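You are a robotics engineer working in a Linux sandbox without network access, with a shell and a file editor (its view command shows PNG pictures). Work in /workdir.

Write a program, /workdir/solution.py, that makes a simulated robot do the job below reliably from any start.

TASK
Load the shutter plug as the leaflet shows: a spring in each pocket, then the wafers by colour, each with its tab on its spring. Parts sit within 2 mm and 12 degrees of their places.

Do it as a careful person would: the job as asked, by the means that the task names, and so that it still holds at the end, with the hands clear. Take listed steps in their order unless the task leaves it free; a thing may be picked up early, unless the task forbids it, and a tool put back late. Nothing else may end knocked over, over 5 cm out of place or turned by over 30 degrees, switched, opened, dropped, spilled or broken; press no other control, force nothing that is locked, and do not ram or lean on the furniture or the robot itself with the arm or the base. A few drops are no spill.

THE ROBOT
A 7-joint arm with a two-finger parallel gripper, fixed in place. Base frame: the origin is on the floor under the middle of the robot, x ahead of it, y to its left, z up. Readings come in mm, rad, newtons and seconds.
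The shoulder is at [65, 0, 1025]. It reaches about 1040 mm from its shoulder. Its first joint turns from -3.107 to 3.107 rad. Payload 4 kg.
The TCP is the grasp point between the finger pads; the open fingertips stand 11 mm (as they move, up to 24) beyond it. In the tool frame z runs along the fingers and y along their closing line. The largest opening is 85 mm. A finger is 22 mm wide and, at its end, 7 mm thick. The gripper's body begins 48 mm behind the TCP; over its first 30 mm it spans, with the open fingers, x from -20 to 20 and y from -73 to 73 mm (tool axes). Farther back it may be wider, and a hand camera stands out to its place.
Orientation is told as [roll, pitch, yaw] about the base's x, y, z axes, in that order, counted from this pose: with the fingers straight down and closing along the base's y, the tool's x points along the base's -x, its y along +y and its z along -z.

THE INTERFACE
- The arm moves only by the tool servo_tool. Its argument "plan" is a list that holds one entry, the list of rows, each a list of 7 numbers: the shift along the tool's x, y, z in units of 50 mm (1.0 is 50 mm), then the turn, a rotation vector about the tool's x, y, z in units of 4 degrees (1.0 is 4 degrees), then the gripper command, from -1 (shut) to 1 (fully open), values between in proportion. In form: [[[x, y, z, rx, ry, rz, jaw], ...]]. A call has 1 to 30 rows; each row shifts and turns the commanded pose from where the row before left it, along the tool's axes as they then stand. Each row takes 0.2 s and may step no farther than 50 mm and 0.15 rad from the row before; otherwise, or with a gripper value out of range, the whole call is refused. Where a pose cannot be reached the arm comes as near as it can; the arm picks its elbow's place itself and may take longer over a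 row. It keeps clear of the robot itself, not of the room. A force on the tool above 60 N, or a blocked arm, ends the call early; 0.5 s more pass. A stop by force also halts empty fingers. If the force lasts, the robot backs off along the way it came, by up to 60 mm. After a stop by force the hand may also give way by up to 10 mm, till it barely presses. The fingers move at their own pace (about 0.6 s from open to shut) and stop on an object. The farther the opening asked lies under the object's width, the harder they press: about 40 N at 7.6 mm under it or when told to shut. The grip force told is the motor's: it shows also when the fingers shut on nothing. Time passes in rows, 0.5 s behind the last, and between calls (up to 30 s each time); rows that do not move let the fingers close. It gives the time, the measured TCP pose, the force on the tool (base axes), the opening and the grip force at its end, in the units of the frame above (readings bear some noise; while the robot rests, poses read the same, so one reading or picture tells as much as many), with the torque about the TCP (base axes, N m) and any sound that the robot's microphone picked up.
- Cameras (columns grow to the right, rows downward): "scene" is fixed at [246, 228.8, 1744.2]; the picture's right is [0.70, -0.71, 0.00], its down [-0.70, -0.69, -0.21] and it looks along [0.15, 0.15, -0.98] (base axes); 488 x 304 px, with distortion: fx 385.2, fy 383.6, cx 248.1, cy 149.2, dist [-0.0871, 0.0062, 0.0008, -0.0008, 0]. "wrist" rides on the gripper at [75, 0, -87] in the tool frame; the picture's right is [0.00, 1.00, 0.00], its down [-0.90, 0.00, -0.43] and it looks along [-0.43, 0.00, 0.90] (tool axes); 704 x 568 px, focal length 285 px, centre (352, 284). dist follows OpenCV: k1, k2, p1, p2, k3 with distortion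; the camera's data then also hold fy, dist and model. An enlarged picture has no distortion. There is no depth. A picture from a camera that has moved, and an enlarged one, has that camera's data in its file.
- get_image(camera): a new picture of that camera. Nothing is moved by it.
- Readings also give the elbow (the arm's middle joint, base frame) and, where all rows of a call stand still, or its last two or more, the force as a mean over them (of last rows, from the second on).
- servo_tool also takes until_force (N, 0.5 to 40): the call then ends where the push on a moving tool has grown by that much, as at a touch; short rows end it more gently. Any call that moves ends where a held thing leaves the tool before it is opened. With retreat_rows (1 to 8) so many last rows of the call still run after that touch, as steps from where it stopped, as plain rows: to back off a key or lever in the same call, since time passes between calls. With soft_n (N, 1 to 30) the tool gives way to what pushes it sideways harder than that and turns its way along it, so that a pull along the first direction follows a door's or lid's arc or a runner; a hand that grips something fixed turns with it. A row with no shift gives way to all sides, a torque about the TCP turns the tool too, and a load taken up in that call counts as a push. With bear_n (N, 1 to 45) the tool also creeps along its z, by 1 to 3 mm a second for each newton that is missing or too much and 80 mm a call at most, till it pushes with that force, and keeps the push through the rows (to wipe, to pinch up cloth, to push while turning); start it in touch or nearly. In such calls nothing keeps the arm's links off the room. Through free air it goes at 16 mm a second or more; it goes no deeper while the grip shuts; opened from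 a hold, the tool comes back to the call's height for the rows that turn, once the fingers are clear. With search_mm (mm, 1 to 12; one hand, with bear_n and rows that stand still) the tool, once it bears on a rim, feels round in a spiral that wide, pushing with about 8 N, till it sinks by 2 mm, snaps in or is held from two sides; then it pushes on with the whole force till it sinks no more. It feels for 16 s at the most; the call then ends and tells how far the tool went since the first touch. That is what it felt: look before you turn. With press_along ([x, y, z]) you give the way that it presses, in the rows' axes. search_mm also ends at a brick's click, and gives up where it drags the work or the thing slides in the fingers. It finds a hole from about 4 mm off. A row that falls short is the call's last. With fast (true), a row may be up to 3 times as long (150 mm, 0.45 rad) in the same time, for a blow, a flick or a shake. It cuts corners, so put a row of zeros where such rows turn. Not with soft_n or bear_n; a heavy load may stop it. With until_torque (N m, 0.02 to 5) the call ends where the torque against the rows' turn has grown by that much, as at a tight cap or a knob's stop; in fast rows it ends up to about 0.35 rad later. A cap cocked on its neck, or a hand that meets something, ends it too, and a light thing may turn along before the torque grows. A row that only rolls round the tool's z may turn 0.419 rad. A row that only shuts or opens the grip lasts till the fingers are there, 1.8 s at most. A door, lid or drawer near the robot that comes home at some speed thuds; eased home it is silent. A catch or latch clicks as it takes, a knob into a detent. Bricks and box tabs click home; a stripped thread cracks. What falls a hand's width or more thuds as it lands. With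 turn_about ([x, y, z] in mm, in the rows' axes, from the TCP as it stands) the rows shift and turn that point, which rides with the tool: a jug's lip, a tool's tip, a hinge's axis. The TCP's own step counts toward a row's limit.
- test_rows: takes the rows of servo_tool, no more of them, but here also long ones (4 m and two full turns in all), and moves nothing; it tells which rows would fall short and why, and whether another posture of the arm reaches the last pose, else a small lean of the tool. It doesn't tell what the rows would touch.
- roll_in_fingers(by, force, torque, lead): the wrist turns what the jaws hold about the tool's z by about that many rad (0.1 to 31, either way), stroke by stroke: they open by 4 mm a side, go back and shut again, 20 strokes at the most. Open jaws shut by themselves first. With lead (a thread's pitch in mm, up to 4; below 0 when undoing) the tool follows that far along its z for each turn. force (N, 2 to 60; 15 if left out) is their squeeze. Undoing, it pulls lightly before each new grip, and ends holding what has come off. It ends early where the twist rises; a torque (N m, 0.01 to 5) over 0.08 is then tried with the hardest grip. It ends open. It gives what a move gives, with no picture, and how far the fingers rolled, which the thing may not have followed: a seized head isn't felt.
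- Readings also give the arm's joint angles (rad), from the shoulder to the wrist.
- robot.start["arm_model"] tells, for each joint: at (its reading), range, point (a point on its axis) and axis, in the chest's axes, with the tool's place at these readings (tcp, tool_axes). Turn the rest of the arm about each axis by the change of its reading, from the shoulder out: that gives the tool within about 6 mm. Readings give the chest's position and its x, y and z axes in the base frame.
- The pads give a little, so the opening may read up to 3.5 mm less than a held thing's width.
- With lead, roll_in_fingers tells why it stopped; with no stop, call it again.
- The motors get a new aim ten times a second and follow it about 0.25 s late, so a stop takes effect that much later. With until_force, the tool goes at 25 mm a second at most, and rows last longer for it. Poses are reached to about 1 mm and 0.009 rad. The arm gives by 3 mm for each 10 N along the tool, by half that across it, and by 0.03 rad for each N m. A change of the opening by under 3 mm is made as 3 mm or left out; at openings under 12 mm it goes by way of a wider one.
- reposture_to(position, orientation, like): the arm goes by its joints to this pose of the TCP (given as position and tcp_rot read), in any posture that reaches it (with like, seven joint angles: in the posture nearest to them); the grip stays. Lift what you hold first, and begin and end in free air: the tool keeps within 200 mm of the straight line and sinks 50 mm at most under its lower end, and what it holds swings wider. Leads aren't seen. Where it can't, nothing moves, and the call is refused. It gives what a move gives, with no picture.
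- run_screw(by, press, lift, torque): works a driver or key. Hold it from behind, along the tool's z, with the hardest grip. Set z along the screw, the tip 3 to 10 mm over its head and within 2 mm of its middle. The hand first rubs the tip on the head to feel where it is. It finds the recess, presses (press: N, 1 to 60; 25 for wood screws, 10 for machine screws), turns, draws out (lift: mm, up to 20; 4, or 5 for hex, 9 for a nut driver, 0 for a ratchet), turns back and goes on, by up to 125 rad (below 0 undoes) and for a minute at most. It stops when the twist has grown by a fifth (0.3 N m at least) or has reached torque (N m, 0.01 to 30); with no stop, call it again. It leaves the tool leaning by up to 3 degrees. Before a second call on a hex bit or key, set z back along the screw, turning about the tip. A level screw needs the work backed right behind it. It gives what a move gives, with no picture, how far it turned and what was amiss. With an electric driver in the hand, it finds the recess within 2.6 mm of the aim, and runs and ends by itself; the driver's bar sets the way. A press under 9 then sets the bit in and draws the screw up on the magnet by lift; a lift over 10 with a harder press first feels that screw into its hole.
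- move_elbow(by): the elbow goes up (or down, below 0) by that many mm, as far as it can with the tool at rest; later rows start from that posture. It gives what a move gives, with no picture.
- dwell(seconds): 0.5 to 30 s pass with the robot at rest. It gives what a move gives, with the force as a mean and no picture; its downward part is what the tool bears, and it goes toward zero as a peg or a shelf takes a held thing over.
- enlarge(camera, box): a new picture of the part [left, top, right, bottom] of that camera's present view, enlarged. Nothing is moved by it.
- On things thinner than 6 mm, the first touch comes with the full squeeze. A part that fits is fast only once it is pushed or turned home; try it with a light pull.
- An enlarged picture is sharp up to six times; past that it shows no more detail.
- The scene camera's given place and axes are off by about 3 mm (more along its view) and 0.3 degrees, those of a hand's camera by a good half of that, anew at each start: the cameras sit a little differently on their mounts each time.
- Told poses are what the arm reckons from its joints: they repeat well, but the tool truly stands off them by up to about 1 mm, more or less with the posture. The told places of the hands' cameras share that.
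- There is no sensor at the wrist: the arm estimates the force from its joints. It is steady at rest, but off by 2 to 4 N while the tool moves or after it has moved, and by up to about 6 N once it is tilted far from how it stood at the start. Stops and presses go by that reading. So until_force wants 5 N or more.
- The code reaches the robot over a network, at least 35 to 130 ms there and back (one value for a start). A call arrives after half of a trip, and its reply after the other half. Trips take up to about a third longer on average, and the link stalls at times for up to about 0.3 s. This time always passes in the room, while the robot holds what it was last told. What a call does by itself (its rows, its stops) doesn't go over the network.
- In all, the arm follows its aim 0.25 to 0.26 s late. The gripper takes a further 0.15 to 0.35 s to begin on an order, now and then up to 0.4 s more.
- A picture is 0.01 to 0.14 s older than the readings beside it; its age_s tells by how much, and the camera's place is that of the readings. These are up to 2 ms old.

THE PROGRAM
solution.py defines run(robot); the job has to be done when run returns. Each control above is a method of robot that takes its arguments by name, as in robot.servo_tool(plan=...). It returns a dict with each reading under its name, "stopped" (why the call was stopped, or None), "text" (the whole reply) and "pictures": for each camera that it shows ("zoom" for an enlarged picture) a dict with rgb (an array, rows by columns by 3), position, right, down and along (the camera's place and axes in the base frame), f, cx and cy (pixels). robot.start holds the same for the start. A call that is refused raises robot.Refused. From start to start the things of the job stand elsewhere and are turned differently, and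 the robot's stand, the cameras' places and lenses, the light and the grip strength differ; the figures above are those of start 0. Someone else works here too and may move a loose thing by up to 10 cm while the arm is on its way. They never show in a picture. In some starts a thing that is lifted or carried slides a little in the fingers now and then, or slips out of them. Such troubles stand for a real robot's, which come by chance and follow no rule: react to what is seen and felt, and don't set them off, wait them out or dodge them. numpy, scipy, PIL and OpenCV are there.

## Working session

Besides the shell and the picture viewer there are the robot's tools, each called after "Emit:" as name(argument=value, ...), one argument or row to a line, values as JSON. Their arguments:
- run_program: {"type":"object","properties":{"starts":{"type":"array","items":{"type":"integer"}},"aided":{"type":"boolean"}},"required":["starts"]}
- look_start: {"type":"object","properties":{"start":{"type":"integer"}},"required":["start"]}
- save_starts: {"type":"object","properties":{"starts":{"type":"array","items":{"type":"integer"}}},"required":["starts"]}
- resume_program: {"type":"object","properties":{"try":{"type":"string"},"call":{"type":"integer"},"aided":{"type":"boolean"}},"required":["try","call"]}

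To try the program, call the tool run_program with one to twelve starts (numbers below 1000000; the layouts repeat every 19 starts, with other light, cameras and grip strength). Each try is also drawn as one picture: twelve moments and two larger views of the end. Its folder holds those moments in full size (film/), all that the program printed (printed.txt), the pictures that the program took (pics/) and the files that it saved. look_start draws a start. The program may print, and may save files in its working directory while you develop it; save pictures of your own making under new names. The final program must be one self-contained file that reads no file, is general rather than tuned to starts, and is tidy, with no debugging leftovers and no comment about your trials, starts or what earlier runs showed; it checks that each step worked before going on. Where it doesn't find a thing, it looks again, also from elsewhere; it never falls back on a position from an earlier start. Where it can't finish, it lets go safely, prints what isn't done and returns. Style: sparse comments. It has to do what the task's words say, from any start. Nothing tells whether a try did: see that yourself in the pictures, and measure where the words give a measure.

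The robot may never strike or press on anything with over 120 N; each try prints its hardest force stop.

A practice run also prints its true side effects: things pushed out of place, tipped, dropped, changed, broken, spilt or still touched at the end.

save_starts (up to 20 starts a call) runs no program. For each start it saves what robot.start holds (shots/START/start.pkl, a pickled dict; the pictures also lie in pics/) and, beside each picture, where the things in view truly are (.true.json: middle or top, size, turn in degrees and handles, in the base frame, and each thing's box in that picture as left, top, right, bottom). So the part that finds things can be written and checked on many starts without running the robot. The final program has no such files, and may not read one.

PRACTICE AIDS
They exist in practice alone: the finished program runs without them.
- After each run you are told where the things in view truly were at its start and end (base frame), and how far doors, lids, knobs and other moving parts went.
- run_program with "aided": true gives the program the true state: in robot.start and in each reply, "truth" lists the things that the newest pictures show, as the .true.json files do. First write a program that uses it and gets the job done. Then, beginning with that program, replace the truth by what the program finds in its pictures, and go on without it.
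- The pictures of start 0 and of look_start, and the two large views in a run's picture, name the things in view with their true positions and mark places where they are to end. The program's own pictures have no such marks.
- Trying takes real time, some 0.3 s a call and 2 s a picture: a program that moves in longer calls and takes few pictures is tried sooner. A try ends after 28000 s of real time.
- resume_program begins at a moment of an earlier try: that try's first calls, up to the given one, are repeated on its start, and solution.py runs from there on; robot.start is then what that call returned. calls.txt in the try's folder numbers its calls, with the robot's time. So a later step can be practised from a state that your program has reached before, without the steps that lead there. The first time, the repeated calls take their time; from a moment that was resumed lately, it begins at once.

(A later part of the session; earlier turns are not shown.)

Emit:
run_program(
  starts=[100,101,102,104,105,106,107,112,113,114,115,116],
)

```text
start 100: the program ran to its end; ended at 1323 s after 739 calls; force stops 0; side effects: none; picture: runs/066_start100/film.png
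truly, at the start (base frame, mm): copper wafer middle [696.0, 278.0, 763.0], turned -23.0 degrees; steel wafer middle [645.0, 300.0, 763.0], turned -23.0 degrees; copper wafer middle [671.0, 289.0, 763.0], turned -23.0 degrees; brass wafer middle [568.0, 333.0, 763.0], turned -23.0 degrees; wafer holder middle [632.0, 305.0, 749.0], turned -23.0 degrees; shutter plug middle [566.0, 460.0, 776.0], turned -45.0 degrees
truly, at the end (base frame, mm): wafer spring middle [367.0, 575.0, 746.0], turned -89.0 degrees; copper wafer middle [696.0, 278.0, 763.0], turned -23.0 degrees; wafer spring middle [450.0, 607.0, 746.0], turned 177.0 degrees; brass wafer middle [593.0, 322.0, 763.0], turned -23.0 degrees; steel wafer middle [645.0, 300.0, 763.0], turned -23.0 degrees; wafer spring middle [477.0, 588.0, 746.0], turned -121.0 degrees; steel wafer middle [619.0, 311.0, 763.0], turned -23.0 degrees; wafer spring middle [704.0, 306.0, 742.0], turned -27.0 degrees; copper wafer middle [671.0, 289.0, 763.0], turned -23.0 degrees; brass wafer middle [568.0, 333.0, 763.0], turned -23.0 degrees; shutter plug middle [566.0, 460.0, 776.0], turned -45.0 degrees; spring holder middle [424.0, 559.0, 750.0], turned -45.0 degrees; wafer holder middle [632.0, 305.0, 749.0], turned -23.0 degrees

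start 101: the program ran to its end; ended at 1372 s after 792 calls; force stops 0; side effects: none; picture: runs/066_start101/film.png
truly, at the start (base frame, mm): wafer spring middle [404.0, 448.0, 746.0], turned 2.0 degrees; copper wafer middle [577.0, 134.0, 763.0], turned -61.0 degrees; steel wafer middle [550.0, 183.0, 763.0], turned -61.0 degrees; copper wafer middle [564.0, 159.0, 763.0], turned -61.0 degrees; brass wafer middle [509.0, 256.0, 763.0], turned -61.0 degrees; wafer holder middle [542.0, 194.0, 749.0], turned -61.0 degrees; shutter plug middle [601.0, 354.0, 776.0], turned -45.0 degrees; spring holder middle [460.0, 453.0, 750.0], turned -45.0 degrees
truly, at the end (base frame, mm): copper wafer middle [577.0, 134.0, 763.0], turned -61.0 degrees; brass wafer middle [522.0, 232.0, 763.0], turned -61.0 degrees; steel wafer middle [550.0, 183.0, 763.0], turned -61.0 degrees; steel wafer middle [536.0, 207.0, 763.0], turned -61.0 degrees; wafer spring middle [536.0, 372.0, 742.0], turned 24.0 degrees; copper wafer middle [564.0, 159.0, 763.0], turned -61.0 degrees; brass wafer middle [509.0, 256.0, 763.0], turned -61.0 degrees; spring holder middle [460.0, 453.0, 750.0], turned -45.0 degrees; shutter plug middle [601.0, 354.0, 776.0], turned -45.0 degrees; wafer holder middle [542.0, 194.0, 749.0], turned -61.0 degrees

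start 102: the program ran to its end; ended at 1429 s after 866 calls; force stops 0; side effects: none; picture: runs/066_start102/film.png
truly, at the start (base frame, mm): copper wafer middle [476.0, 252.0, 763.0], turned -48.0 degrees; brass wafer middle [401.0, 335.0, 763.0], turned -48.0 degrees; steel wafer middle [438.0, 293.0, 763.0], turned -48.0 degrees; steel wafer middle [420.0, 314.0, 763.0], turned -48.0 degrees; copper wafer middle [457.0, 272.0, 763.0], turned -48.0 degrees; brass wafer middle [382.0, 356.0, 763.0], turned -48.0 degrees; spring holder middle [354.0, 559.0, 750.0], turned -45.0 degrees; wafer holder middle [428.0, 303.0, 749.0], turned -48.0 degrees
truly, at the end (base frame, mm): wafer spring middle [247.0, 556.0, 746.0], turned 128.0 degrees; copper wafer middle [476.0, 252.0, 763.0], turned -48.0 degrees; brass wafer middle [401.0, 335.0, 763.0], turned -48.0 degrees; steel wafer middle [438.0, 293.0, 763.0], turned -48.0 degrees; steel wafer middle [420.0, 314.0, 763.0], turned -48.0 degrees; wafer spring middle [374.0, 392.0, 742.0], turned 83.0 degrees; copper wafer middle [457.0, 272.0, 763.0], turned -48.0 degrees; brass wafer middle [382.0, 356.0, 763.0], turned -48.0 degrees; wafer holder middle [428.0, 303.0, 749.0], turned -48.0 degrees; shutter plug middle [495.0, 460.0, 776.0], turned -45.0 degrees; spring holder middle [354.0, 559.0, 750.0], turned -45.0 degrees; leaflet middle [669.0, 514.0, 873.0], turned -38.0 degrees

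start 104: the program ran to its end; ended at 1396 s after 821 calls; force stops 0; side effects: none; picture: runs/066_start104/film.png
truly, at the start (base frame, mm): copper wafer middle [546.0, 269.0, 763.0], turned -39.0 degrees; brass wafer middle [458.0, 339.0, 763.0], turned -39.0 degrees; steel wafer middle [502.0, 304.0, 763.0], turned -39.0 degrees; steel wafer middle [480.0, 321.0, 763.0], turned -39.0 degrees; copper wafer middle [524.0, 286.0, 763.0], turned -39.0 degrees; brass wafer middle [437.0, 356.0, 763.0], turned -39.0 degrees; wafer holder middle [490.0, 312.0, 749.0], turned -39.0 degrees; shutter plug middle [495.0, 460.0, 776.0], turned -45.0 degrees; spring holder middle [354.0, 559.0, 750.0], turned -45.0 degrees
truly, at the end (base frame, mm): copper wafer middle [546.0, 269.0, 763.0], turned -39.0 degrees; brass wafer middle [458.0, 339.0, 763.0], turned -39.0 degrees; steel wafer middle [502.0, 304.0, 763.0], turned -39.0 degrees; steel wafer middle [480.0, 321.0, 763.0], turned -39.0 degrees; wafer spring middle [426.0, 309.0, 742.0], turned -34.0 degrees; copper wafer middle [524.0, 286.0, 763.0], turned -39.0 degrees; wafer spring middle [438.0, 391.0, 742.0], turned -139.0 degrees; brass wafer middle [437.0, 356.0, 763.0], turned -39.0 degrees; spring holder middle [354.0, 559.0, 750.0], turned -45.0 degrees; shutter plug middle [495.0, 460.0, 776.0], turned -45.0 degrees; wafer holder middle [490.0, 312.0, 749.0], turned -39.0 degrees

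start 105: the program ran to its end; ended at 1335 s after 775 calls; force stops 0; side effects: none; picture: runs/066_start105/film.png
truly, at the start (base frame, mm): wafer spring middle [315.0, 404.0, 746.0], turned 174.0 degrees; wafer spring middle [363.0, 354.0, 746.0], turned 34.0 degrees; wafer holder middle [644.0, 245.0, 749.0], turned -42.0 degrees
truly, at the end (base frame, mm): copper wafer middle [697.0, 199.0, 763.0], turned -42.0 degrees; brass wafer middle [614.0, 275.0, 763.0], turned -42.0 degrees; steel wafer middle [655.0, 237.0, 763.0], turned -42.0 degrees; steel wafer middle [635.0, 256.0, 763.0], turned -42.0 degrees; copper wafer middle [676.0, 218.0, 763.0], turned -42.0 degrees; brass wafer middle [593.0, 293.0, 763.0], turned -42.0 degrees; shutter plug middle [495.0, 389.0, 776.0], turned -45.0 degrees; wafer holder middle [644.0, 245.0, 749.0], turned -42.0 degrees; spring holder middle [354.0, 488.0, 750.0], turned -45.0 degrees; leaflet middle [597.0, 523.0, 873.0], turned -48.0 degrees

start 106: the program ran to its end; ended at 178 s after 138 calls; force stops 0; side effects: lp spring5 is still touched; picture: runs/066_start106/film.png
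truly, at the start (base frame, mm): copper wafer middle [522.0, 134.0, 763.0], turned -18.0 degrees; wafer spring middle [269.0, 457.0, 746.0], turned -172.0 degrees; steel wafer middle [468.0, 151.0, 763.0], turned -18.0 degrees; wafer spring middle [345.0, 406.0, 746.0], turned -172.0 degrees; copper wafer middle [495.0, 143.0, 763.0], turned -18.0 degrees; brass wafer middle [388.0, 177.0, 763.0], turned -18.0 degrees; wafer holder middle [455.0, 154.0, 749.0], turned -18.0 degrees; shutter plug middle [424.0, 389.0, 776.0], turned -45.0 degrees
truly, at the end (base frame, mm): wafer spring middle [245.0, 485.0, 746.0], turned 81.0 degrees; brass wafer middle [415.0, 168.0, 763.0], turned -18.0 degrees; wafer spring middle [269.0, 457.0, 746.0], turned -172.0 degrees; wafer spring middle [354.0, 525.0, 746.0], turned 85.0 degrees; wafer spring middle [346.0, 339.0, 941.0], turned -21.0 degrees; shutter plug middle [424.0, 389.0, 776.0], turned -45.0 degrees; spring holder middle [283.0, 488.0, 750.0], turned -45.0 degrees; wafer holder middle [455.0, 154.0, 749.0], turned -18.0 degrees; leaflet middle [565.0, 588.0, 873.0], turned -53.0 degrees

start 107: the program ran to its end; ended at 1372 s after 792 calls; force stops 0; side effects: none; picture: runs/066_start107/film.png
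truly, at the start (base frame, mm): spring holder middle [389.0, 453.0, 750.0], turned -45.0 degrees; shutter plug middle [530.0, 354.0, 776.0], turned -45.0 degrees
truly, at the end (base frame, mm): brass wafer middle [570.0, 180.0, 763.0], turned -28.0 degrees; wafer spring middle [504.0, 329.0, 742.0], turned 48.0 degrees; steel wafer middle [620.0, 154.0, 763.0], turned -28.0 degrees; steel wafer middle [595.0, 167.0, 763.0], turned -28.0 degrees; copper wafer middle [644.0, 140.0, 763.0], turned -28.0 degrees; brass wafer middle [546.0, 193.0, 763.0], turned -28.0 degrees; spring holder middle [389.0, 453.0, 750.0], turned -45.0 degrees; shutter plug middle [530.0, 354.0, 776.0], turned -45.0 degrees

start 112: the program ran to its end; ended at 1333 s after 811 calls; force stops 0; side effects: none; picture: runs/066_start112/film.png
truly, at the start (base frame, mm): shutter plug middle [530.0, 424.0, 776.0], turned -45.0 degrees
truly, at the end (base frame, mm): copper wafer middle [736.0, 263.0, 763.0], turned -26.0 degrees; wafer spring middle [362.0, 593.0, 746.0], turned -124.0 degrees; brass wafer middle [635.0, 313.0, 763.0], turned -26.0 degrees; wafer spring middle [438.0, 577.0, 746.0], turned 13.0 degrees; steel wafer middle [685.0, 288.0, 763.0], turned -26.0 degrees; steel wafer middle [660.0, 300.0, 763.0], turned -26.0 degrees; copper wafer middle [711.0, 276.0, 763.0], turned -26.0 degrees; brass wafer middle [610.0, 325.0, 763.0], turned -26.0 degrees; shutter plug middle [530.0, 424.0, 776.0], turned -45.0 degrees; spring holder middle [389.0, 523.0, 750.0], turned -45.0 degrees; wafer holder middle [672.0, 293.0, 749.0], turned -26.0 degrees

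start 113: the program ran to its end; ended at 1393 s after 831 calls; force stops 1, the hardest at 60 N; side effects: none; picture: runs/066_start113/film.png
truly, at the start (base frame, mm): copper wafer middle [569.0, 274.0, 763.0], turned -28.0 degrees; brass wafer middle [470.0, 327.0, 763.0], turned -28.0 degrees; steel wafer middle [519.0, 301.0, 763.0], turned -28.0 degrees; steel wafer middle [495.0, 314.0, 763.0], turned -28.0 degrees; copper wafer middle [544.0, 287.0, 763.0], turned -28.0 degrees; brass wafer middle [445.0, 340.0, 763.0], turned -28.0 degrees; spring holder middle [318.0, 594.0, 750.0], turned -45.0 degrees; shutter plug middle [460.0, 495.0, 776.0], turned -45.0 degrees
truly, at the end (base frame, mm): copper wafer middle [569.0, 274.0, 763.0], turned -28.0 degrees; wafer spring middle [223.0, 639.0, 746.0], turned 162.0 degrees; brass wafer middle [470.0, 327.0, 763.0], turned -28.0 degrees; steel wafer middle [519.0, 301.0, 763.0], turned -28.0 degrees; steel wafer middle [495.0, 314.0, 763.0], turned -28.0 degrees; copper wafer middle [544.0, 287.0, 763.0], turned -28.0 degrees; brass wafer middle [445.0, 340.0, 763.0], turned -28.0 degrees; shutter plug middle [460.0, 495.0, 776.0], turned -45.0 degrees; wafer holder middle [506.0, 306.0, 749.0], turned -28.0 degrees; spring holder middle [318.0, 594.0, 750.0], turned -45.0 degrees

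start 114: the program ran to its end; ended at 1307 s after 751 calls; force stops 0; side effects: none; picture: runs/066_start114/film.png
truly, at the start (base frame, mm): copper wafer middle [648.0, 185.0, 763.0], turned -56.0 degrees; brass wafer middle [585.0, 278.0, 763.0], turned -56.0 degrees; steel wafer middle [617.0, 232.0, 763.0], turned -56.0 degrees; steel wafer middle [601.0, 255.0, 763.0], turned -56.0 degrees; copper wafer middle [632.0, 209.0, 763.0], turned -56.0 degrees; brass wafer middle [570.0, 302.0, 763.0], turned -56.0 degrees; spring holder middle [318.0, 523.0, 750.0], turned -45.0 degrees; shutter plug middle [460.0, 424.0, 776.0], turned -45.0 degrees
truly, at the end (base frame, mm): copper wafer middle [648.0, 185.0, 763.0], turned -56.0 degrees; brass wafer middle [585.0, 278.0, 763.0], turned -56.0 degrees; wafer spring middle [354.0, 578.0, 746.0], turned -155.0 degrees; steel wafer middle [617.0, 232.0, 763.0], turned -56.0 degrees; steel wafer middle [601.0, 255.0, 763.0], turned -56.0 degrees; copper wafer middle [632.0, 209.0, 763.0], turned -56.0 degrees; wafer spring middle [412.0, 499.0, 746.0], turned 137.0 degrees; brass wafer middle [570.0, 302.0, 763.0], turned -56.0 degrees; shutter plug middle [460.0, 424.0, 776.0], turned -45.0 degrees; spring holder middle [318.0, 523.0, 750.0], turned -45.0 degrees; wafer holder middle [608.0, 243.0, 749.0], turned -56.0 degrees; leaflet middle [679.0, 510.0, 873.0], turned -48.0 degrees

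start 115: the program ran to its end; ended at 1344 s after 733 calls; force stops 0; side effects: none; picture: runs/066_start115/film.png
truly, at the start (base frame, mm): brass wafer middle [490.0, 280.0, 763.0], turned -65.0 degrees; steel wafer middle [514.0, 229.0, 763.0], turned -65.0 degrees; steel wafer middle [502.0, 254.0, 763.0], turned -65.0 degrees; copper wafer middle [526.0, 204.0, 763.0], turned -65.0 degrees; brass wafer middle [478.0, 305.0, 763.0], turned -65.0 degrees; shutter plug middle [460.0, 424.0, 776.0], turned -45.0 degrees; spring holder middle [318.0, 523.0, 750.0], turned -45.0 degrees; wafer holder middle [507.0, 241.0, 749.0], turned -65.0 degrees
truly, at the end (base frame, mm): wafer spring middle [228.0, 544.0, 746.0], turned -117.0 degrees; copper wafer middle [538.0, 178.0, 763.0], turned -65.0 degrees; brass wafer middle [490.0, 280.0, 763.0], turned -65.0 degrees; steel wafer middle [514.0, 229.0, 763.0], turned -65.0 degrees; steel wafer middle [502.0, 254.0, 763.0], turned -65.0 degrees; copper wafer middle [526.0, 204.0, 763.0], turned -65.0 degrees; brass wafer middle [478.0, 305.0, 763.0], turned -65.0 degrees; shutter plug middle [460.0, 424.0, 776.0], turned -45.0 degrees; wafer holder middle [507.0, 241.0, 749.0], turned -65.0 degrees; spring holder middle [318.0, 523.0, 750.0], turned -45.0 degrees

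start 116: the program ran to its end; ended at 1337 s after 803 calls; force stops 0; side effects: none; picture: runs/066_start116/film.png
truly, at the start (base frame, mm): copper wafer middle [683.0, 270.0, 763.0], turned -68.0 degrees; brass wafer middle [642.0, 374.0, 763.0], turned -68.0 degrees; steel wafer middle [662.0, 322.0, 763.0], turned -68.0 degrees; steel wafer middle [652.0, 348.0, 763.0], turned -68.0 degrees; copper wafer middle [673.0, 296.0, 763.0], turned -68.0 degrees; brass wafer middle [631.0, 400.0, 763.0], turned -68.0 degrees
truly, at the end (base frame, mm): wafer spring middle [257.0, 563.0, 742.0], turned 5.0 degrees; copper wafer middle [683.0, 270.0, 763.0], turned -68.0 degrees; wafer spring middle [251.0, 533.0, 742.0], turned 144.0 degrees; brass wafer middle [642.0, 374.0, 763.0], turned -68.0 degrees; steel wafer middle [662.0, 322.0, 763.0], turned -68.0 degrees; steel wafer middle [652.0, 348.0, 763.0], turned -68.0 degrees; wafer spring middle [473.0, 346.0, 742.0], turned -138.0 degrees; copper wafer middle [673.0, 296.0, 763.0], turned -68.0 degrees; wafer spring middle [346.0, 486.0, 746.0], turned 57.0 degrees; brass wafer middle [631.0, 400.0, 763.0], turned -68.0 degrees; shutter plug middle [495.0, 460.0, 776.0], turned -45.0 degrees; wafer holder middle [656.0, 334.0, 749.0], turned -68.0 degrees; spring holder middle [354.0, 559.0, 750.0], turned -45.0 degrees
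```

```bash
cd /workdir; cat runs/066_*/log.txt | grep RESULT | sort | uniq -c; cat runs/066_*/log.txt | grep "corner held" | sort | uniq -c; grep -E "MISSED|Not done|Traceback" runs/066_*/log.txt | cut -c1-170
```

```text
     29 RESULT 0.6 -12 standing
      1 RESULT 0.8 -10 lying
     30 RESULT 0.8 -10 standing
      1 RESULT 1.0 -8 lying
     30 RESULT 1.0 -8 standing
      2 corner held 0.0
      9 corner held 3.8
     18 corner held 3.9
     46 corner held 4.0
     20 corner held 4.1
runs/066_start100/log.txt:MISSED the fingers do not hold the part [479.1 401.4 758.7] 0.0 [1.614, 1.634, 1.161, 0.953, -0.129, 1.346, -1.885]
runs/066_start101/log.txt:MISSED the fingers do not hold the part [464.  317.1 764.1] 5.6 [0.504, 0.843, -0.262, 1.602, 0.29, 0.733, 2.712]
runs/066_start101/log.txt:MISSED stopped in row 20: the held thing left the tool; the commanded pose is now the measured one [ 535.9  288.7 1044.5] 0.0 [0.693, 0.62, 0.31
runs/066_start102/log.txt:MISSED the fingers do not hold the part [455.2 380.4 764.4] 5.9 [0.506, 0.941, -0.468, 1.456, 0.497, 0.862, -0.349]
runs/066_start104/log.txt:MISSED stopped in row 20: the held thing left the tool; the commanded pose is now the measured one [ 426.6  390.  1041.7] 0.0 [0.578, 0.602, -0.
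runs/066_start104/log.txt:MISSED the fingers do not hold the part [345.5 363.8 764.1] 6.0 [0.7, 0.778, -0.311, 1.789, 0.374, 0.634, 1.286]
runs/066_start104/log.txt:MISSED stopped in row 4: the held thing left the tool; the commanded pose is now the measured one [356.4 367.5 920.1] 0.0 [0.377, 0.66, -0.848, 
runs/066_start105/log.txt:MISSED the fingers do not hold the part [474.9 282.1 764.4] 6.3 [0.272, 0.885, -0.536, 1.641, 0.593, 0.782, 1.539]
runs/066_start106/log.txt:MISSED the arm did not get there [337.6 323.9 836.5] 4.0 [-0.056, 1.25, -1.489, 2.527, -0.967, -1.272, 1.443]
runs/066_start106/log.txt:MISSED the arm did not get there [354.7 332.9 894.4] 4.0 [0.232, 1.517, -2.068, 1.728, -1.712, -2.047, 3.058]
runs/066_start106/log.txt:MISSED the arm did not get there [352.2 332.8 928.5] 4.0 [0.232, 1.435, -2.077, 1.684, -1.78, -2.047, 3.065]
runs/066_start106/log.txt:MISSED the arm did not get there [350.4 332.1 953.1] 4.0 [0.236, 1.381, -2.089, 1.655, -1.82, -2.059, 3.06]
runs/066_start106/log.txt:MISSED the arm did not get there [347.  331.7 979.6] 4.0 [0.234, 1.316, -2.093, 1.62, -1.868, -2.056, 3.06]
runs/066_start106/log.txt:MISSED the arm did not get there [355.1 333.3 895.2] 4.0 [0.232, 1.513, -2.065, 1.728, -1.712, -2.044, 3.058]
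runs/066_start106/log.txt:MISSED the arm did not get there [353.1 332.9 929.8] 4.0 [0.237, 1.44, -2.089, 1.681, -1.775, -2.061, 3.061]
runs/066_start106/log.txt:MISSED the arm did not get there [351.  331.9 954.3] 4.0 [0.23, 1.374, -2.086, 1.656, -1.822, -2.051, 3.058]
runs/066_start106/log.txt:MISSED the arm did not get there [347.3 331.7 981.6] 4.0 [0.232, 1.307, -2.086, 1.613, -1.873, -2.051, 3.061]
runs/066_start106/log.txt:MISSED the arm did not get there [353.9 332.2 895.2] 4.0 [0.234, 1.51, -2.061, 1.728, -1.717, -2.047, 3.053]
runs/066_start106/log.txt:MISSED the arm did not get there [351.8 332.1 929.4] 4.0 [0.241, 1.438, -2.084, 1.681, -1.778, -2.063, 3.058]
runs/066_start106/log.txt:MISSED the arm did not get there [349.7 331.3 954.2] 4.0 [0.23, 1.374, -2.082, 1.655, -1.829, -2.051, 3.058]
runs/066_start106/log.txt:MISSED the arm did not get there [346.8 330.4 980.6] 4.0 [0.229, 1.307, -2.082, 1.613, -1.88, -2.049, 3.063]
runs/066_start106/log.txt:MISSED the arm did not get there [354.4 332.6 895.3] 4.0 [0.23, 1.515, -2.068, 1.726, -1.716, -2.047, 3.058]
runs/066_start106/log.txt:MISSED the arm did not get there [352.6 332.6 930.2] 4.0 [0.232, 1.431, -2.077, 1.679, -1.785, -2.049, 3.067]
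runs/066_start106/log.txt:MISSED the arm did not get there [349.7 332.3 954.3] 4.0 [0.239, 1.379, -2.089, 1.649, -1.824, -2.061, 3.056]
runs/066_start106/log.txt:MISSED the arm did not get there [346.6 331.1 981.4] 4.0 [0.232, 1.312, -2.093, 1.616, -1.873, -2.054, 3.06]
runs/066_start106/log.txt:MISSED the arm did not get there [ 344.3  331.  1000.1] 4.0 [0.23, 1.262, -2.087, 1.581, -1.909, -2.053, 3.065]
runs/066_start106/log.txt:MISSED the arm did not get there [354.4 332.6 895. ] 4.0 [0.234, 1.51, -2.059, 1.724, -1.717, -2.047, 3.065]
runs/066_start106/log.txt:MISSED the arm did not get there [353.  332.4 929.5] 4.0 [0.239, 1.436, -2.082, 1.677, -1.778, -2.063, 3.063]
runs/066_start106/log.txt:Not done (too many attempts failed). Counted from the blue end, springs [1, 2, 3, 4, 5, 6] and wafers [1, 2, 3, 4, 5, 6] are not in.
runs/066_start107/log.txt:MISSED stopped in row 7: the held thing left the tool; the commanded pose is now the measured one [364.9 299.6 784.5] 0.0 [2.061, 1.868, 1.602, 
runs/066_start107/log.txt:MISSED stopped in row 3: the held thing left the tool; the commanded pose is now the measured one [503.4 232.8 785.5] 0.0 [0.712, 0.784, 0.377, 
runs/066_start107/log.txt:MISSED stopped in row 10: the held thing left the tool; the commanded pose is now the measured one [327.9 321.7 840.3] 5.5 [0.41, 0.653, -0.693,
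runs/066_start112/log.txt:MISSED the fingers do not hold the part [437.9 306.8 757.3] 0.0 [-0.271, 1.634, -1.108, 1.182, 0.182, 1.309, 1.957]
runs/066_start113/log.txt:MISSED stopped in row 5: the force on the tool passed its limit at 60 N (the readings are from after the stop); the commanded pose is now the me
runs/066_start115/log.txt:MISSED the fingers do not hold the part [399.  271.4 768. ] 6.1 [0.48, 0.726, -0.281, 1.89, 0.346, 0.569, 2.154]
runs/066_start115/log.txt:MISSED the arm did not get there [285.3 257.8 893.8] 13.9 [-0.044, 0.979, -1.627, 2.042, -2.135, -1.354, 1.984]
runs/066_start115/log.txt:MISSED the arm did not get there [288.  320.2 871.4] 4.1 [-0.246, 1.045, -1.517, 2.534, 2.065, 0.805, -1.363]
runs/066_start115/log.txt:MISSED the arm did not get there [288.  321.3 871.6] 4.1 [-0.251, 1.009, -1.48, 2.531, -1.049, -0.749, 1.758]
runs/066_start115/log.txt:MISSED the arm did not get there [287.9 320.1 868.5] 4.1 [-0.244, 1.063, -1.517, 2.534, 2.065, 0.815, -1.358]
runs/066_start115/log.txt:MISSED the arm did not get there [288.1 319.5 871.3] 4.1 [-0.258, 1.051, -1.518, 2.531, 2.059, 0.792, -1.347]
runs/066_start115/log.txt:MISSED the arm did not get there [288.8 320.1 871.6] 4.1 [-0.257, 1.009, -1.484, 2.527, -1.063, -0.745, 1.772]
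runs/066_start115/log.txt:MISSED the arm did not get there [288.2 319.7 871.1] 4.1 [-0.253, 1.045, -1.518, 2.529, 2.051, 0.796, -1.349]
runs/066_start115/log.txt:MISSED the arm did not get there [287.8 321.2 870.7] 4.1 [-0.246, 1.044, -1.513, 2.529, 2.058, 0.796, -1.354]
runs/066_start115/log.txt:MISSED the arm did not get there [288.1 320.9 871. ] 4.1 [-0.251, 1.007, -1.478, 2.531, -1.051, -0.747, 1.758]
runs/066_start115/log.txt:MISSED the arm did not get there [286.7 325.8 882.8] 4.1 [0.065, 0.689, -1.321, 2.525, 2.009, 0.822, -1.983]
runs/066_start115/log.txt:MISSED the arm did not get there [289.2 326.8 887.5] 4.1 [0.895, 0.258, -0.079, 2.524, -0.11, -0.271, 0.093]
runs/066_start115/log.txt:MISSED the arm did not get there [289. 326. 886.] 4.1 [0.641, 0.291, -0.389, 2.529, -0.407, -0.325, 0.396]
runs/066_start115/log.txt:MISSED the arm did not get there [289.2 326.3 886.5] 4.1 [0.871, 0.265, -0.113, 2.532, -0.164, -0.293, 0.147]
runs/066_start115/log.txt:MISSED the arm did not get there [288.5 326.3 884.3] 4.1 [0.48, 0.335, -0.592, 2.529, -0.578, -0.377, 0.578]
runs/066_start116/log.txt:MISSED stopped in row 4: the held thing left the tool; the commanded pose is now the measured one [445.  376.7 766.7] 0.0 [-0.075, 1.407, -1.182
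runs/066_start116/log.txt:MISSED stopped in row 8: the held thing left the tool; the commanded pose is now the measured one [394.7 355.8 789.1] 0.0 [1.466, 0.918, 0.89, 1
runs/066_start116/log.txt:MISSED stopped in row 4: the held thing left the tool; the commanded pose is now the measured one [249.7 571.4 907.5] 0.0 [1.356, 0.805, 0.23, 1
runs/066_start116/log.txt:MISSED stopped in row 4: the held thing left the tool; the commanded pose is now the measured one [279.2 555.9 932.7] 0.0 [1.035, 0.799, -0.347,
```

```bash
cd /workdir && cat build.sh && wc -l src/*.py && cat src/c_arm.py
```

```text
#!/bin/bash
cd /workdir
if [ "$1" = final ]; then cat src/a_head.py src/b_see.py src/c_arm.py src/d_job.py | grep -v '#D$' > solution.py
else cat src/a_head.py src/b_see.py src/c_arm.py src/d_job.py $1 src/z_dev.py > solution.py; fi
python3 -m py_compile solution.py && wc -l solution.py
   164 src/a_head.py
   464 src/b_see.py
   227 src/c_arm.py
   928 src/d_job.py
    31 src/x_corner.py
    19 src/x_drop.py
    36 src/x_end.py
    30 src/x_grip.py
    26 src/x_lie.py
    13 src/x_press.py
    35 src/x_prop.py
    17 src/x_rack.py
    46 src/x_sq.py
    55 src/x_stand.py
    10 src/x_stick.py
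     6 src/x_test.py
    27 src/z_dev.py
  2134 total


SHOULDER, HAND, REACH = np.array([65.0, 0, 1025]), 309.5, 722.0
NEAREST, READY = 275.0, [380, 300, 1040]


def azimuth(point):
    return bearing(point - [60, 0, 0])


def bearing(direction):
    return np.degrees(np.arctan2(direction[1], direction[0]))


def stretch(p, R):
    """How far the wrist is from the shoulder, with the tool at this pose."""
    return np.linalg.norm(p - HAND * R[:, 2] - SHOULDER)


def within_reach(p, R, reach=REACH):
    """The place p, drawn in toward the robot as far as the arm needs."""
    wrist = p - HAND * R[:, 2] - SHOULDER
    excess = np.hypot(*wrist[:2]) - np.sqrt(reach ** 2 - wrist[2] ** 2)
    return p - max(excess, 0) * unit(wrist * [1, 1, 0])


def jaw_for(gap):
    return gap / 42.5 - 1


class Missed(Exception):
    """A step did not work; it may be tried again."""


class Arm:
    """Moves the tool, keeps track of the commanded pose and takes pictures."""

    def __init__(self, robot):
        self.robot, self.mount, self.jaw = robot, CAM_AT, 1.0
        self.read(robot.start, sync=True)
        self.wide = robot.get_image(camera='wrist')['pictures']['wrist']

    def read(self, reply, sync=False):
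        self.reply, self.gap = reply, reply['finger_gap']
        self.p = np.array(reply['position'], float)
        self.R = Rot.from_euler('xyz', reply['tcp_rot']).as_matrix() @ FLIP
        if sync or reply['stopped']:
            self.aim_p, self.aim_R = self.p.copy(), self.R.copy()

    def at(self, offset):
        return self.p + self.R @ np.asarray(offset, float)

    def yaw(self):
        return np.degrees(np.arctan2(-self.aim_R[0, 1], self.aim_R[1, 1]))

    def row(self, shift=(0, 0, 0), turn=(0, 0, 0)):
        shift, turn = np.round(shift, 1), np.round(turn, 1)
        self.aim_p = self.aim_p + self.aim_R @ shift
        self.aim_R = self.aim_R @ Rot.from_rotvec(turn, degrees=True).as_matrix()
        return [float(v) for v in (*(shift / 50), *(turn / 4), self.jaw)]

    def send(self, rows, hold=2):
        rows = rows + [self.row()] * hold
        for k in range(0, len(rows), 30):
            self.read(self.robot.servo_tool(plan=[rows[k:k + 30]]))
            if self.reply['stopped']:
                raise Missed(self.reply['stopped'])

    def path(self, p, yaw=None, lean=0.0):
        p0, R0 = self.aim_p, self.aim_R
        turn, tilt = 0.0, np.zeros(3)
        if yaw is not None:
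            # Turn the way round that keeps the last joint in its range.
            wrist = np.degrees(self.reply['joint angles'][6]) - 180 + azimuth(p0)
            now = wrist + wrap(self.yaw() - wrist)
            turn = azimuth(p) - 180 + wrap(yaw - azimuth(p) + 180) - now
            tilt = Rot.from_matrix(R0.T @ down(now, lean)).as_rotvec(degrees=True)
        count = int(np.ceil(max(1, np.linalg.norm(p - p0) / 45, np.hypot(turn, np.linalg.norm(tilt)) / 8)))
        rows = []
        for f in np.arange(1, count + 1) / count:
            R = rz(turn * f) @ R0 @ Rot.from_rotvec(tilt * f, degrees=True).as_matrix()
            rows.append(self.row(self.aim_R.T @ (p0 + (p - p0) * f - self.aim_p),
                                 Rot.from_matrix(self.aim_R.T @ R).as_rotvec(degrees=True)))
        return rows

    def go(self, p, yaw=None, lean=0.0, over=None):
        """Moves through free air: straight, or up, across at no less than the height over, and down."""
        p, rows = np.asarray(p, float), []
        if over is not None:
            top = max(over, min(p[2], over + 170))
            if top - self.aim_p[2] > 2:
                rows += self.path(within_reach(np.append(self.aim_p[:2], top), self.aim_R)) + [self.row()]
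            if top - p[2] > 2:
                above = within_reach(np.append(p[:2], top), down(yaw, lean))
                self.send(rows + self.path(above, yaw, lean))
                rows = []
                if self.astray():
                    self.send([], 5)
                if self.astray():
                    log('astray above', self.p, self.aim_p, self.reply['joint angles'], self.reply['contact_force'])  #D
                    self.read(self.reply, sync=True)
                    self.go(above, yaw, lean)
                yaw = None
        for _ in range(3):
            self.send(rows + self.path(p, yaw, lean), 2)
            rows = []
            if self.astray():
                self.send([], 5)
            pressing = np.linalg.norm(self.reply['contact_force']) > 10
            if self.astray(): log('astray', self.p, self.aim_p, self.reply['joint angles'], self.reply['contact_force'])  #D
            if self.astray(4 if pressing else 12):
                if pressing:
                    self.send(self.path(self.p))
                self.read(self.reply, sync=True)
                raise Missed('the arm did not get there')
            off = self.R.T @ (self.p - self.aim_p)
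            twist = Rot.from_matrix(self.aim_R.T @ self.R).as_rotvec()
            self.aim_p = self.aim_p + self.R @ (off - off.clip(-0.5, 0.5))
            self.aim_R = self.aim_R @ Rot.from_rotvec(twist - twist.clip(-0.0045, 0.0045)).as_matrix()
            if np.linalg.norm(self.p - p) < 1.6:
                break
        if np.linalg.norm(self.p - p) > 4:
            raise Missed('the arm did not get there')

    def astray(self, slack=4):
        twist = Rot.from_matrix(self.aim_R.T @ self.R).magnitude()
        return np.linalg.norm(self.p - self.aim_p) > slack or twist > 0.03

    def shift(self, x, y, z, step=3, hold=2):
        """A slow move by whole millimetres along the tool's axes; gives how far it fell short."""
        before, way = self.p, np.array([x, y, z], float)
        count = int(np.ceil(abs(way).max() / step))
        marks = np.round(way * np.arange(count + 1)[:, None] / count)
        self.send([self.row(d) for d in np.diff(marks, axis=0)], hold)
        return way - self.R.T @ (self.p - before)

    def align(self, offset, goal):
        """Brings a point of the tool to the goal, level with it to a tenth of a millimetre.

        The motors take whole millimetres, so the rest is made by a short rise with the tool tilted.
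        """
        before = self.p
        self.send([self.row((0.5, 0.5, 0.5))], 3)
        rows = [self.row(np.where(self.R.T @ (self.p - before) > 0.5, 0.2, -0.2))]
        for _ in range(3):
            miss = self.R.T @ (goal - self.at(offset))
            if not rows and abs(miss[:2]).max() < 0.25 and abs(miss[2]) < 0.75:
                break
            whole = np.round(miss)
            tilt = np.round(2 * np.degrees((miss - whole)[:2] / 10)) / 2
            turn = np.array([tilt[1], -tilt[0], 0])
            rows += [self.row((0, 0, -4)), self.row(turn=turn), self.row((0, 0, -10)), self.row(turn=-turn),
                     self.row(whole * [1, 1, 0]), self.row((0, 0, 10)), self.row((0, 0, 4 + whole[2]))]
            self.send(rows, 3)
            rows = []
        self.aim_p = self.p.copy()

    def lower(self, *steps):
        """Goes on along the fingers step by step; False as soon as something holds the tool up."""
        short = 0.0
        for step in steps:
            short += self.shift(0, 0, step)[2]
            log('lower', step, round(short, 1), self.p, self.reply['contact_force'])  #D
            if short > 1.3:
                return False
        return True

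    def touch(self, step, most, needed=True):
        """Goes on by equal steps, most mm at most, till something holds the tool up; it stays in light touch."""
        short, length = 0.0, np.linalg.norm(step)
        for _ in range(int(most / length)):
            short += self.shift(*step) @ step / length
            log('touch', round(short, 1), self.p, self.reply['contact_force'])  #D
            if short > 1.2:
                return self.send([self.row(-np.round(np.multiply(step, (short - 1.2) / length)))])
        if needed:
            raise Missed('nothing was touched')

    def stroke(self, way):
        """Draws what the tool bears on that far along the tool's x, lifts off and comes back."""
        self.shift(way, 0, 0, 1)
        self.shift(0, 0, -7, 4)
        self.shift(-way, 0, 0)

    def rise(self, z):
        """Goes up toward this height, as far as the arm can."""
        self.send(self.path(within_reach(np.append(self.aim_p[:2], max(self.p[2], z)), self.aim_R, REACH + 10)), 4)
        self.read(self.reply, sync=self.astray())

    def unwind(self):
        """Brings the elbow back up if it has swung to the side."""
        if abs(self.reply['joint angles'][2]) > 0.7:
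            self.rise(READY[2])
            if self.p[2] < READY[2] - 150:
                raise Missed('the arm does not rise')
            try:
                self.read(self.robot.reposture_to(position=READY, orientation=[0, 0, -1.57],
                                                  like=[0.75, 0.3, 0, 1.5, 0, 1.35, 0.8]), sync=True)
            except self.robot.Refused:
                pass

    def grip(self, gap):
        self.jaw = jaw_for(gap)
        self.send([], 6)

    def pinch(self, width):
        """Shuts the fingers in steps, from about this width on, till they squeeze lightly; False if they never do."""
        for gap in np.arange(max(width - 3.5, 7), 6.5, -3.5):
            self.grip(gap)
            if self.gap > gap + 1.2:
                return self.gap < width + 2
        return False

    def look(self, point=None, width=118):
        """A picture from the hand camera; with a point, enlarged round it."""
        if point is None:
            pic = self.robot.get_image(camera='wrist')['pictures']['wrist']
        else:
            pic = self.zoom(self.R.T @ (point - self.p), width)
        return View(pic, self.at(self.mount), self.R @ CAM_AXES)

    def zoom(self, offset, width):
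        size = np.array(self.wide['rgb'].shape[1::-1])
        box = np.round(width * size / size[0])
        corner = np.clip(np.round(View(self.wide, self.mount, CAM_AXES).px(offset) - box / 2), 0, size - box)
        reply = self.robot.enlarge(camera='wrist', box=[int(v) for v in (*corner, *(corner + box))])
        return reply['pictures']['zoom']
```

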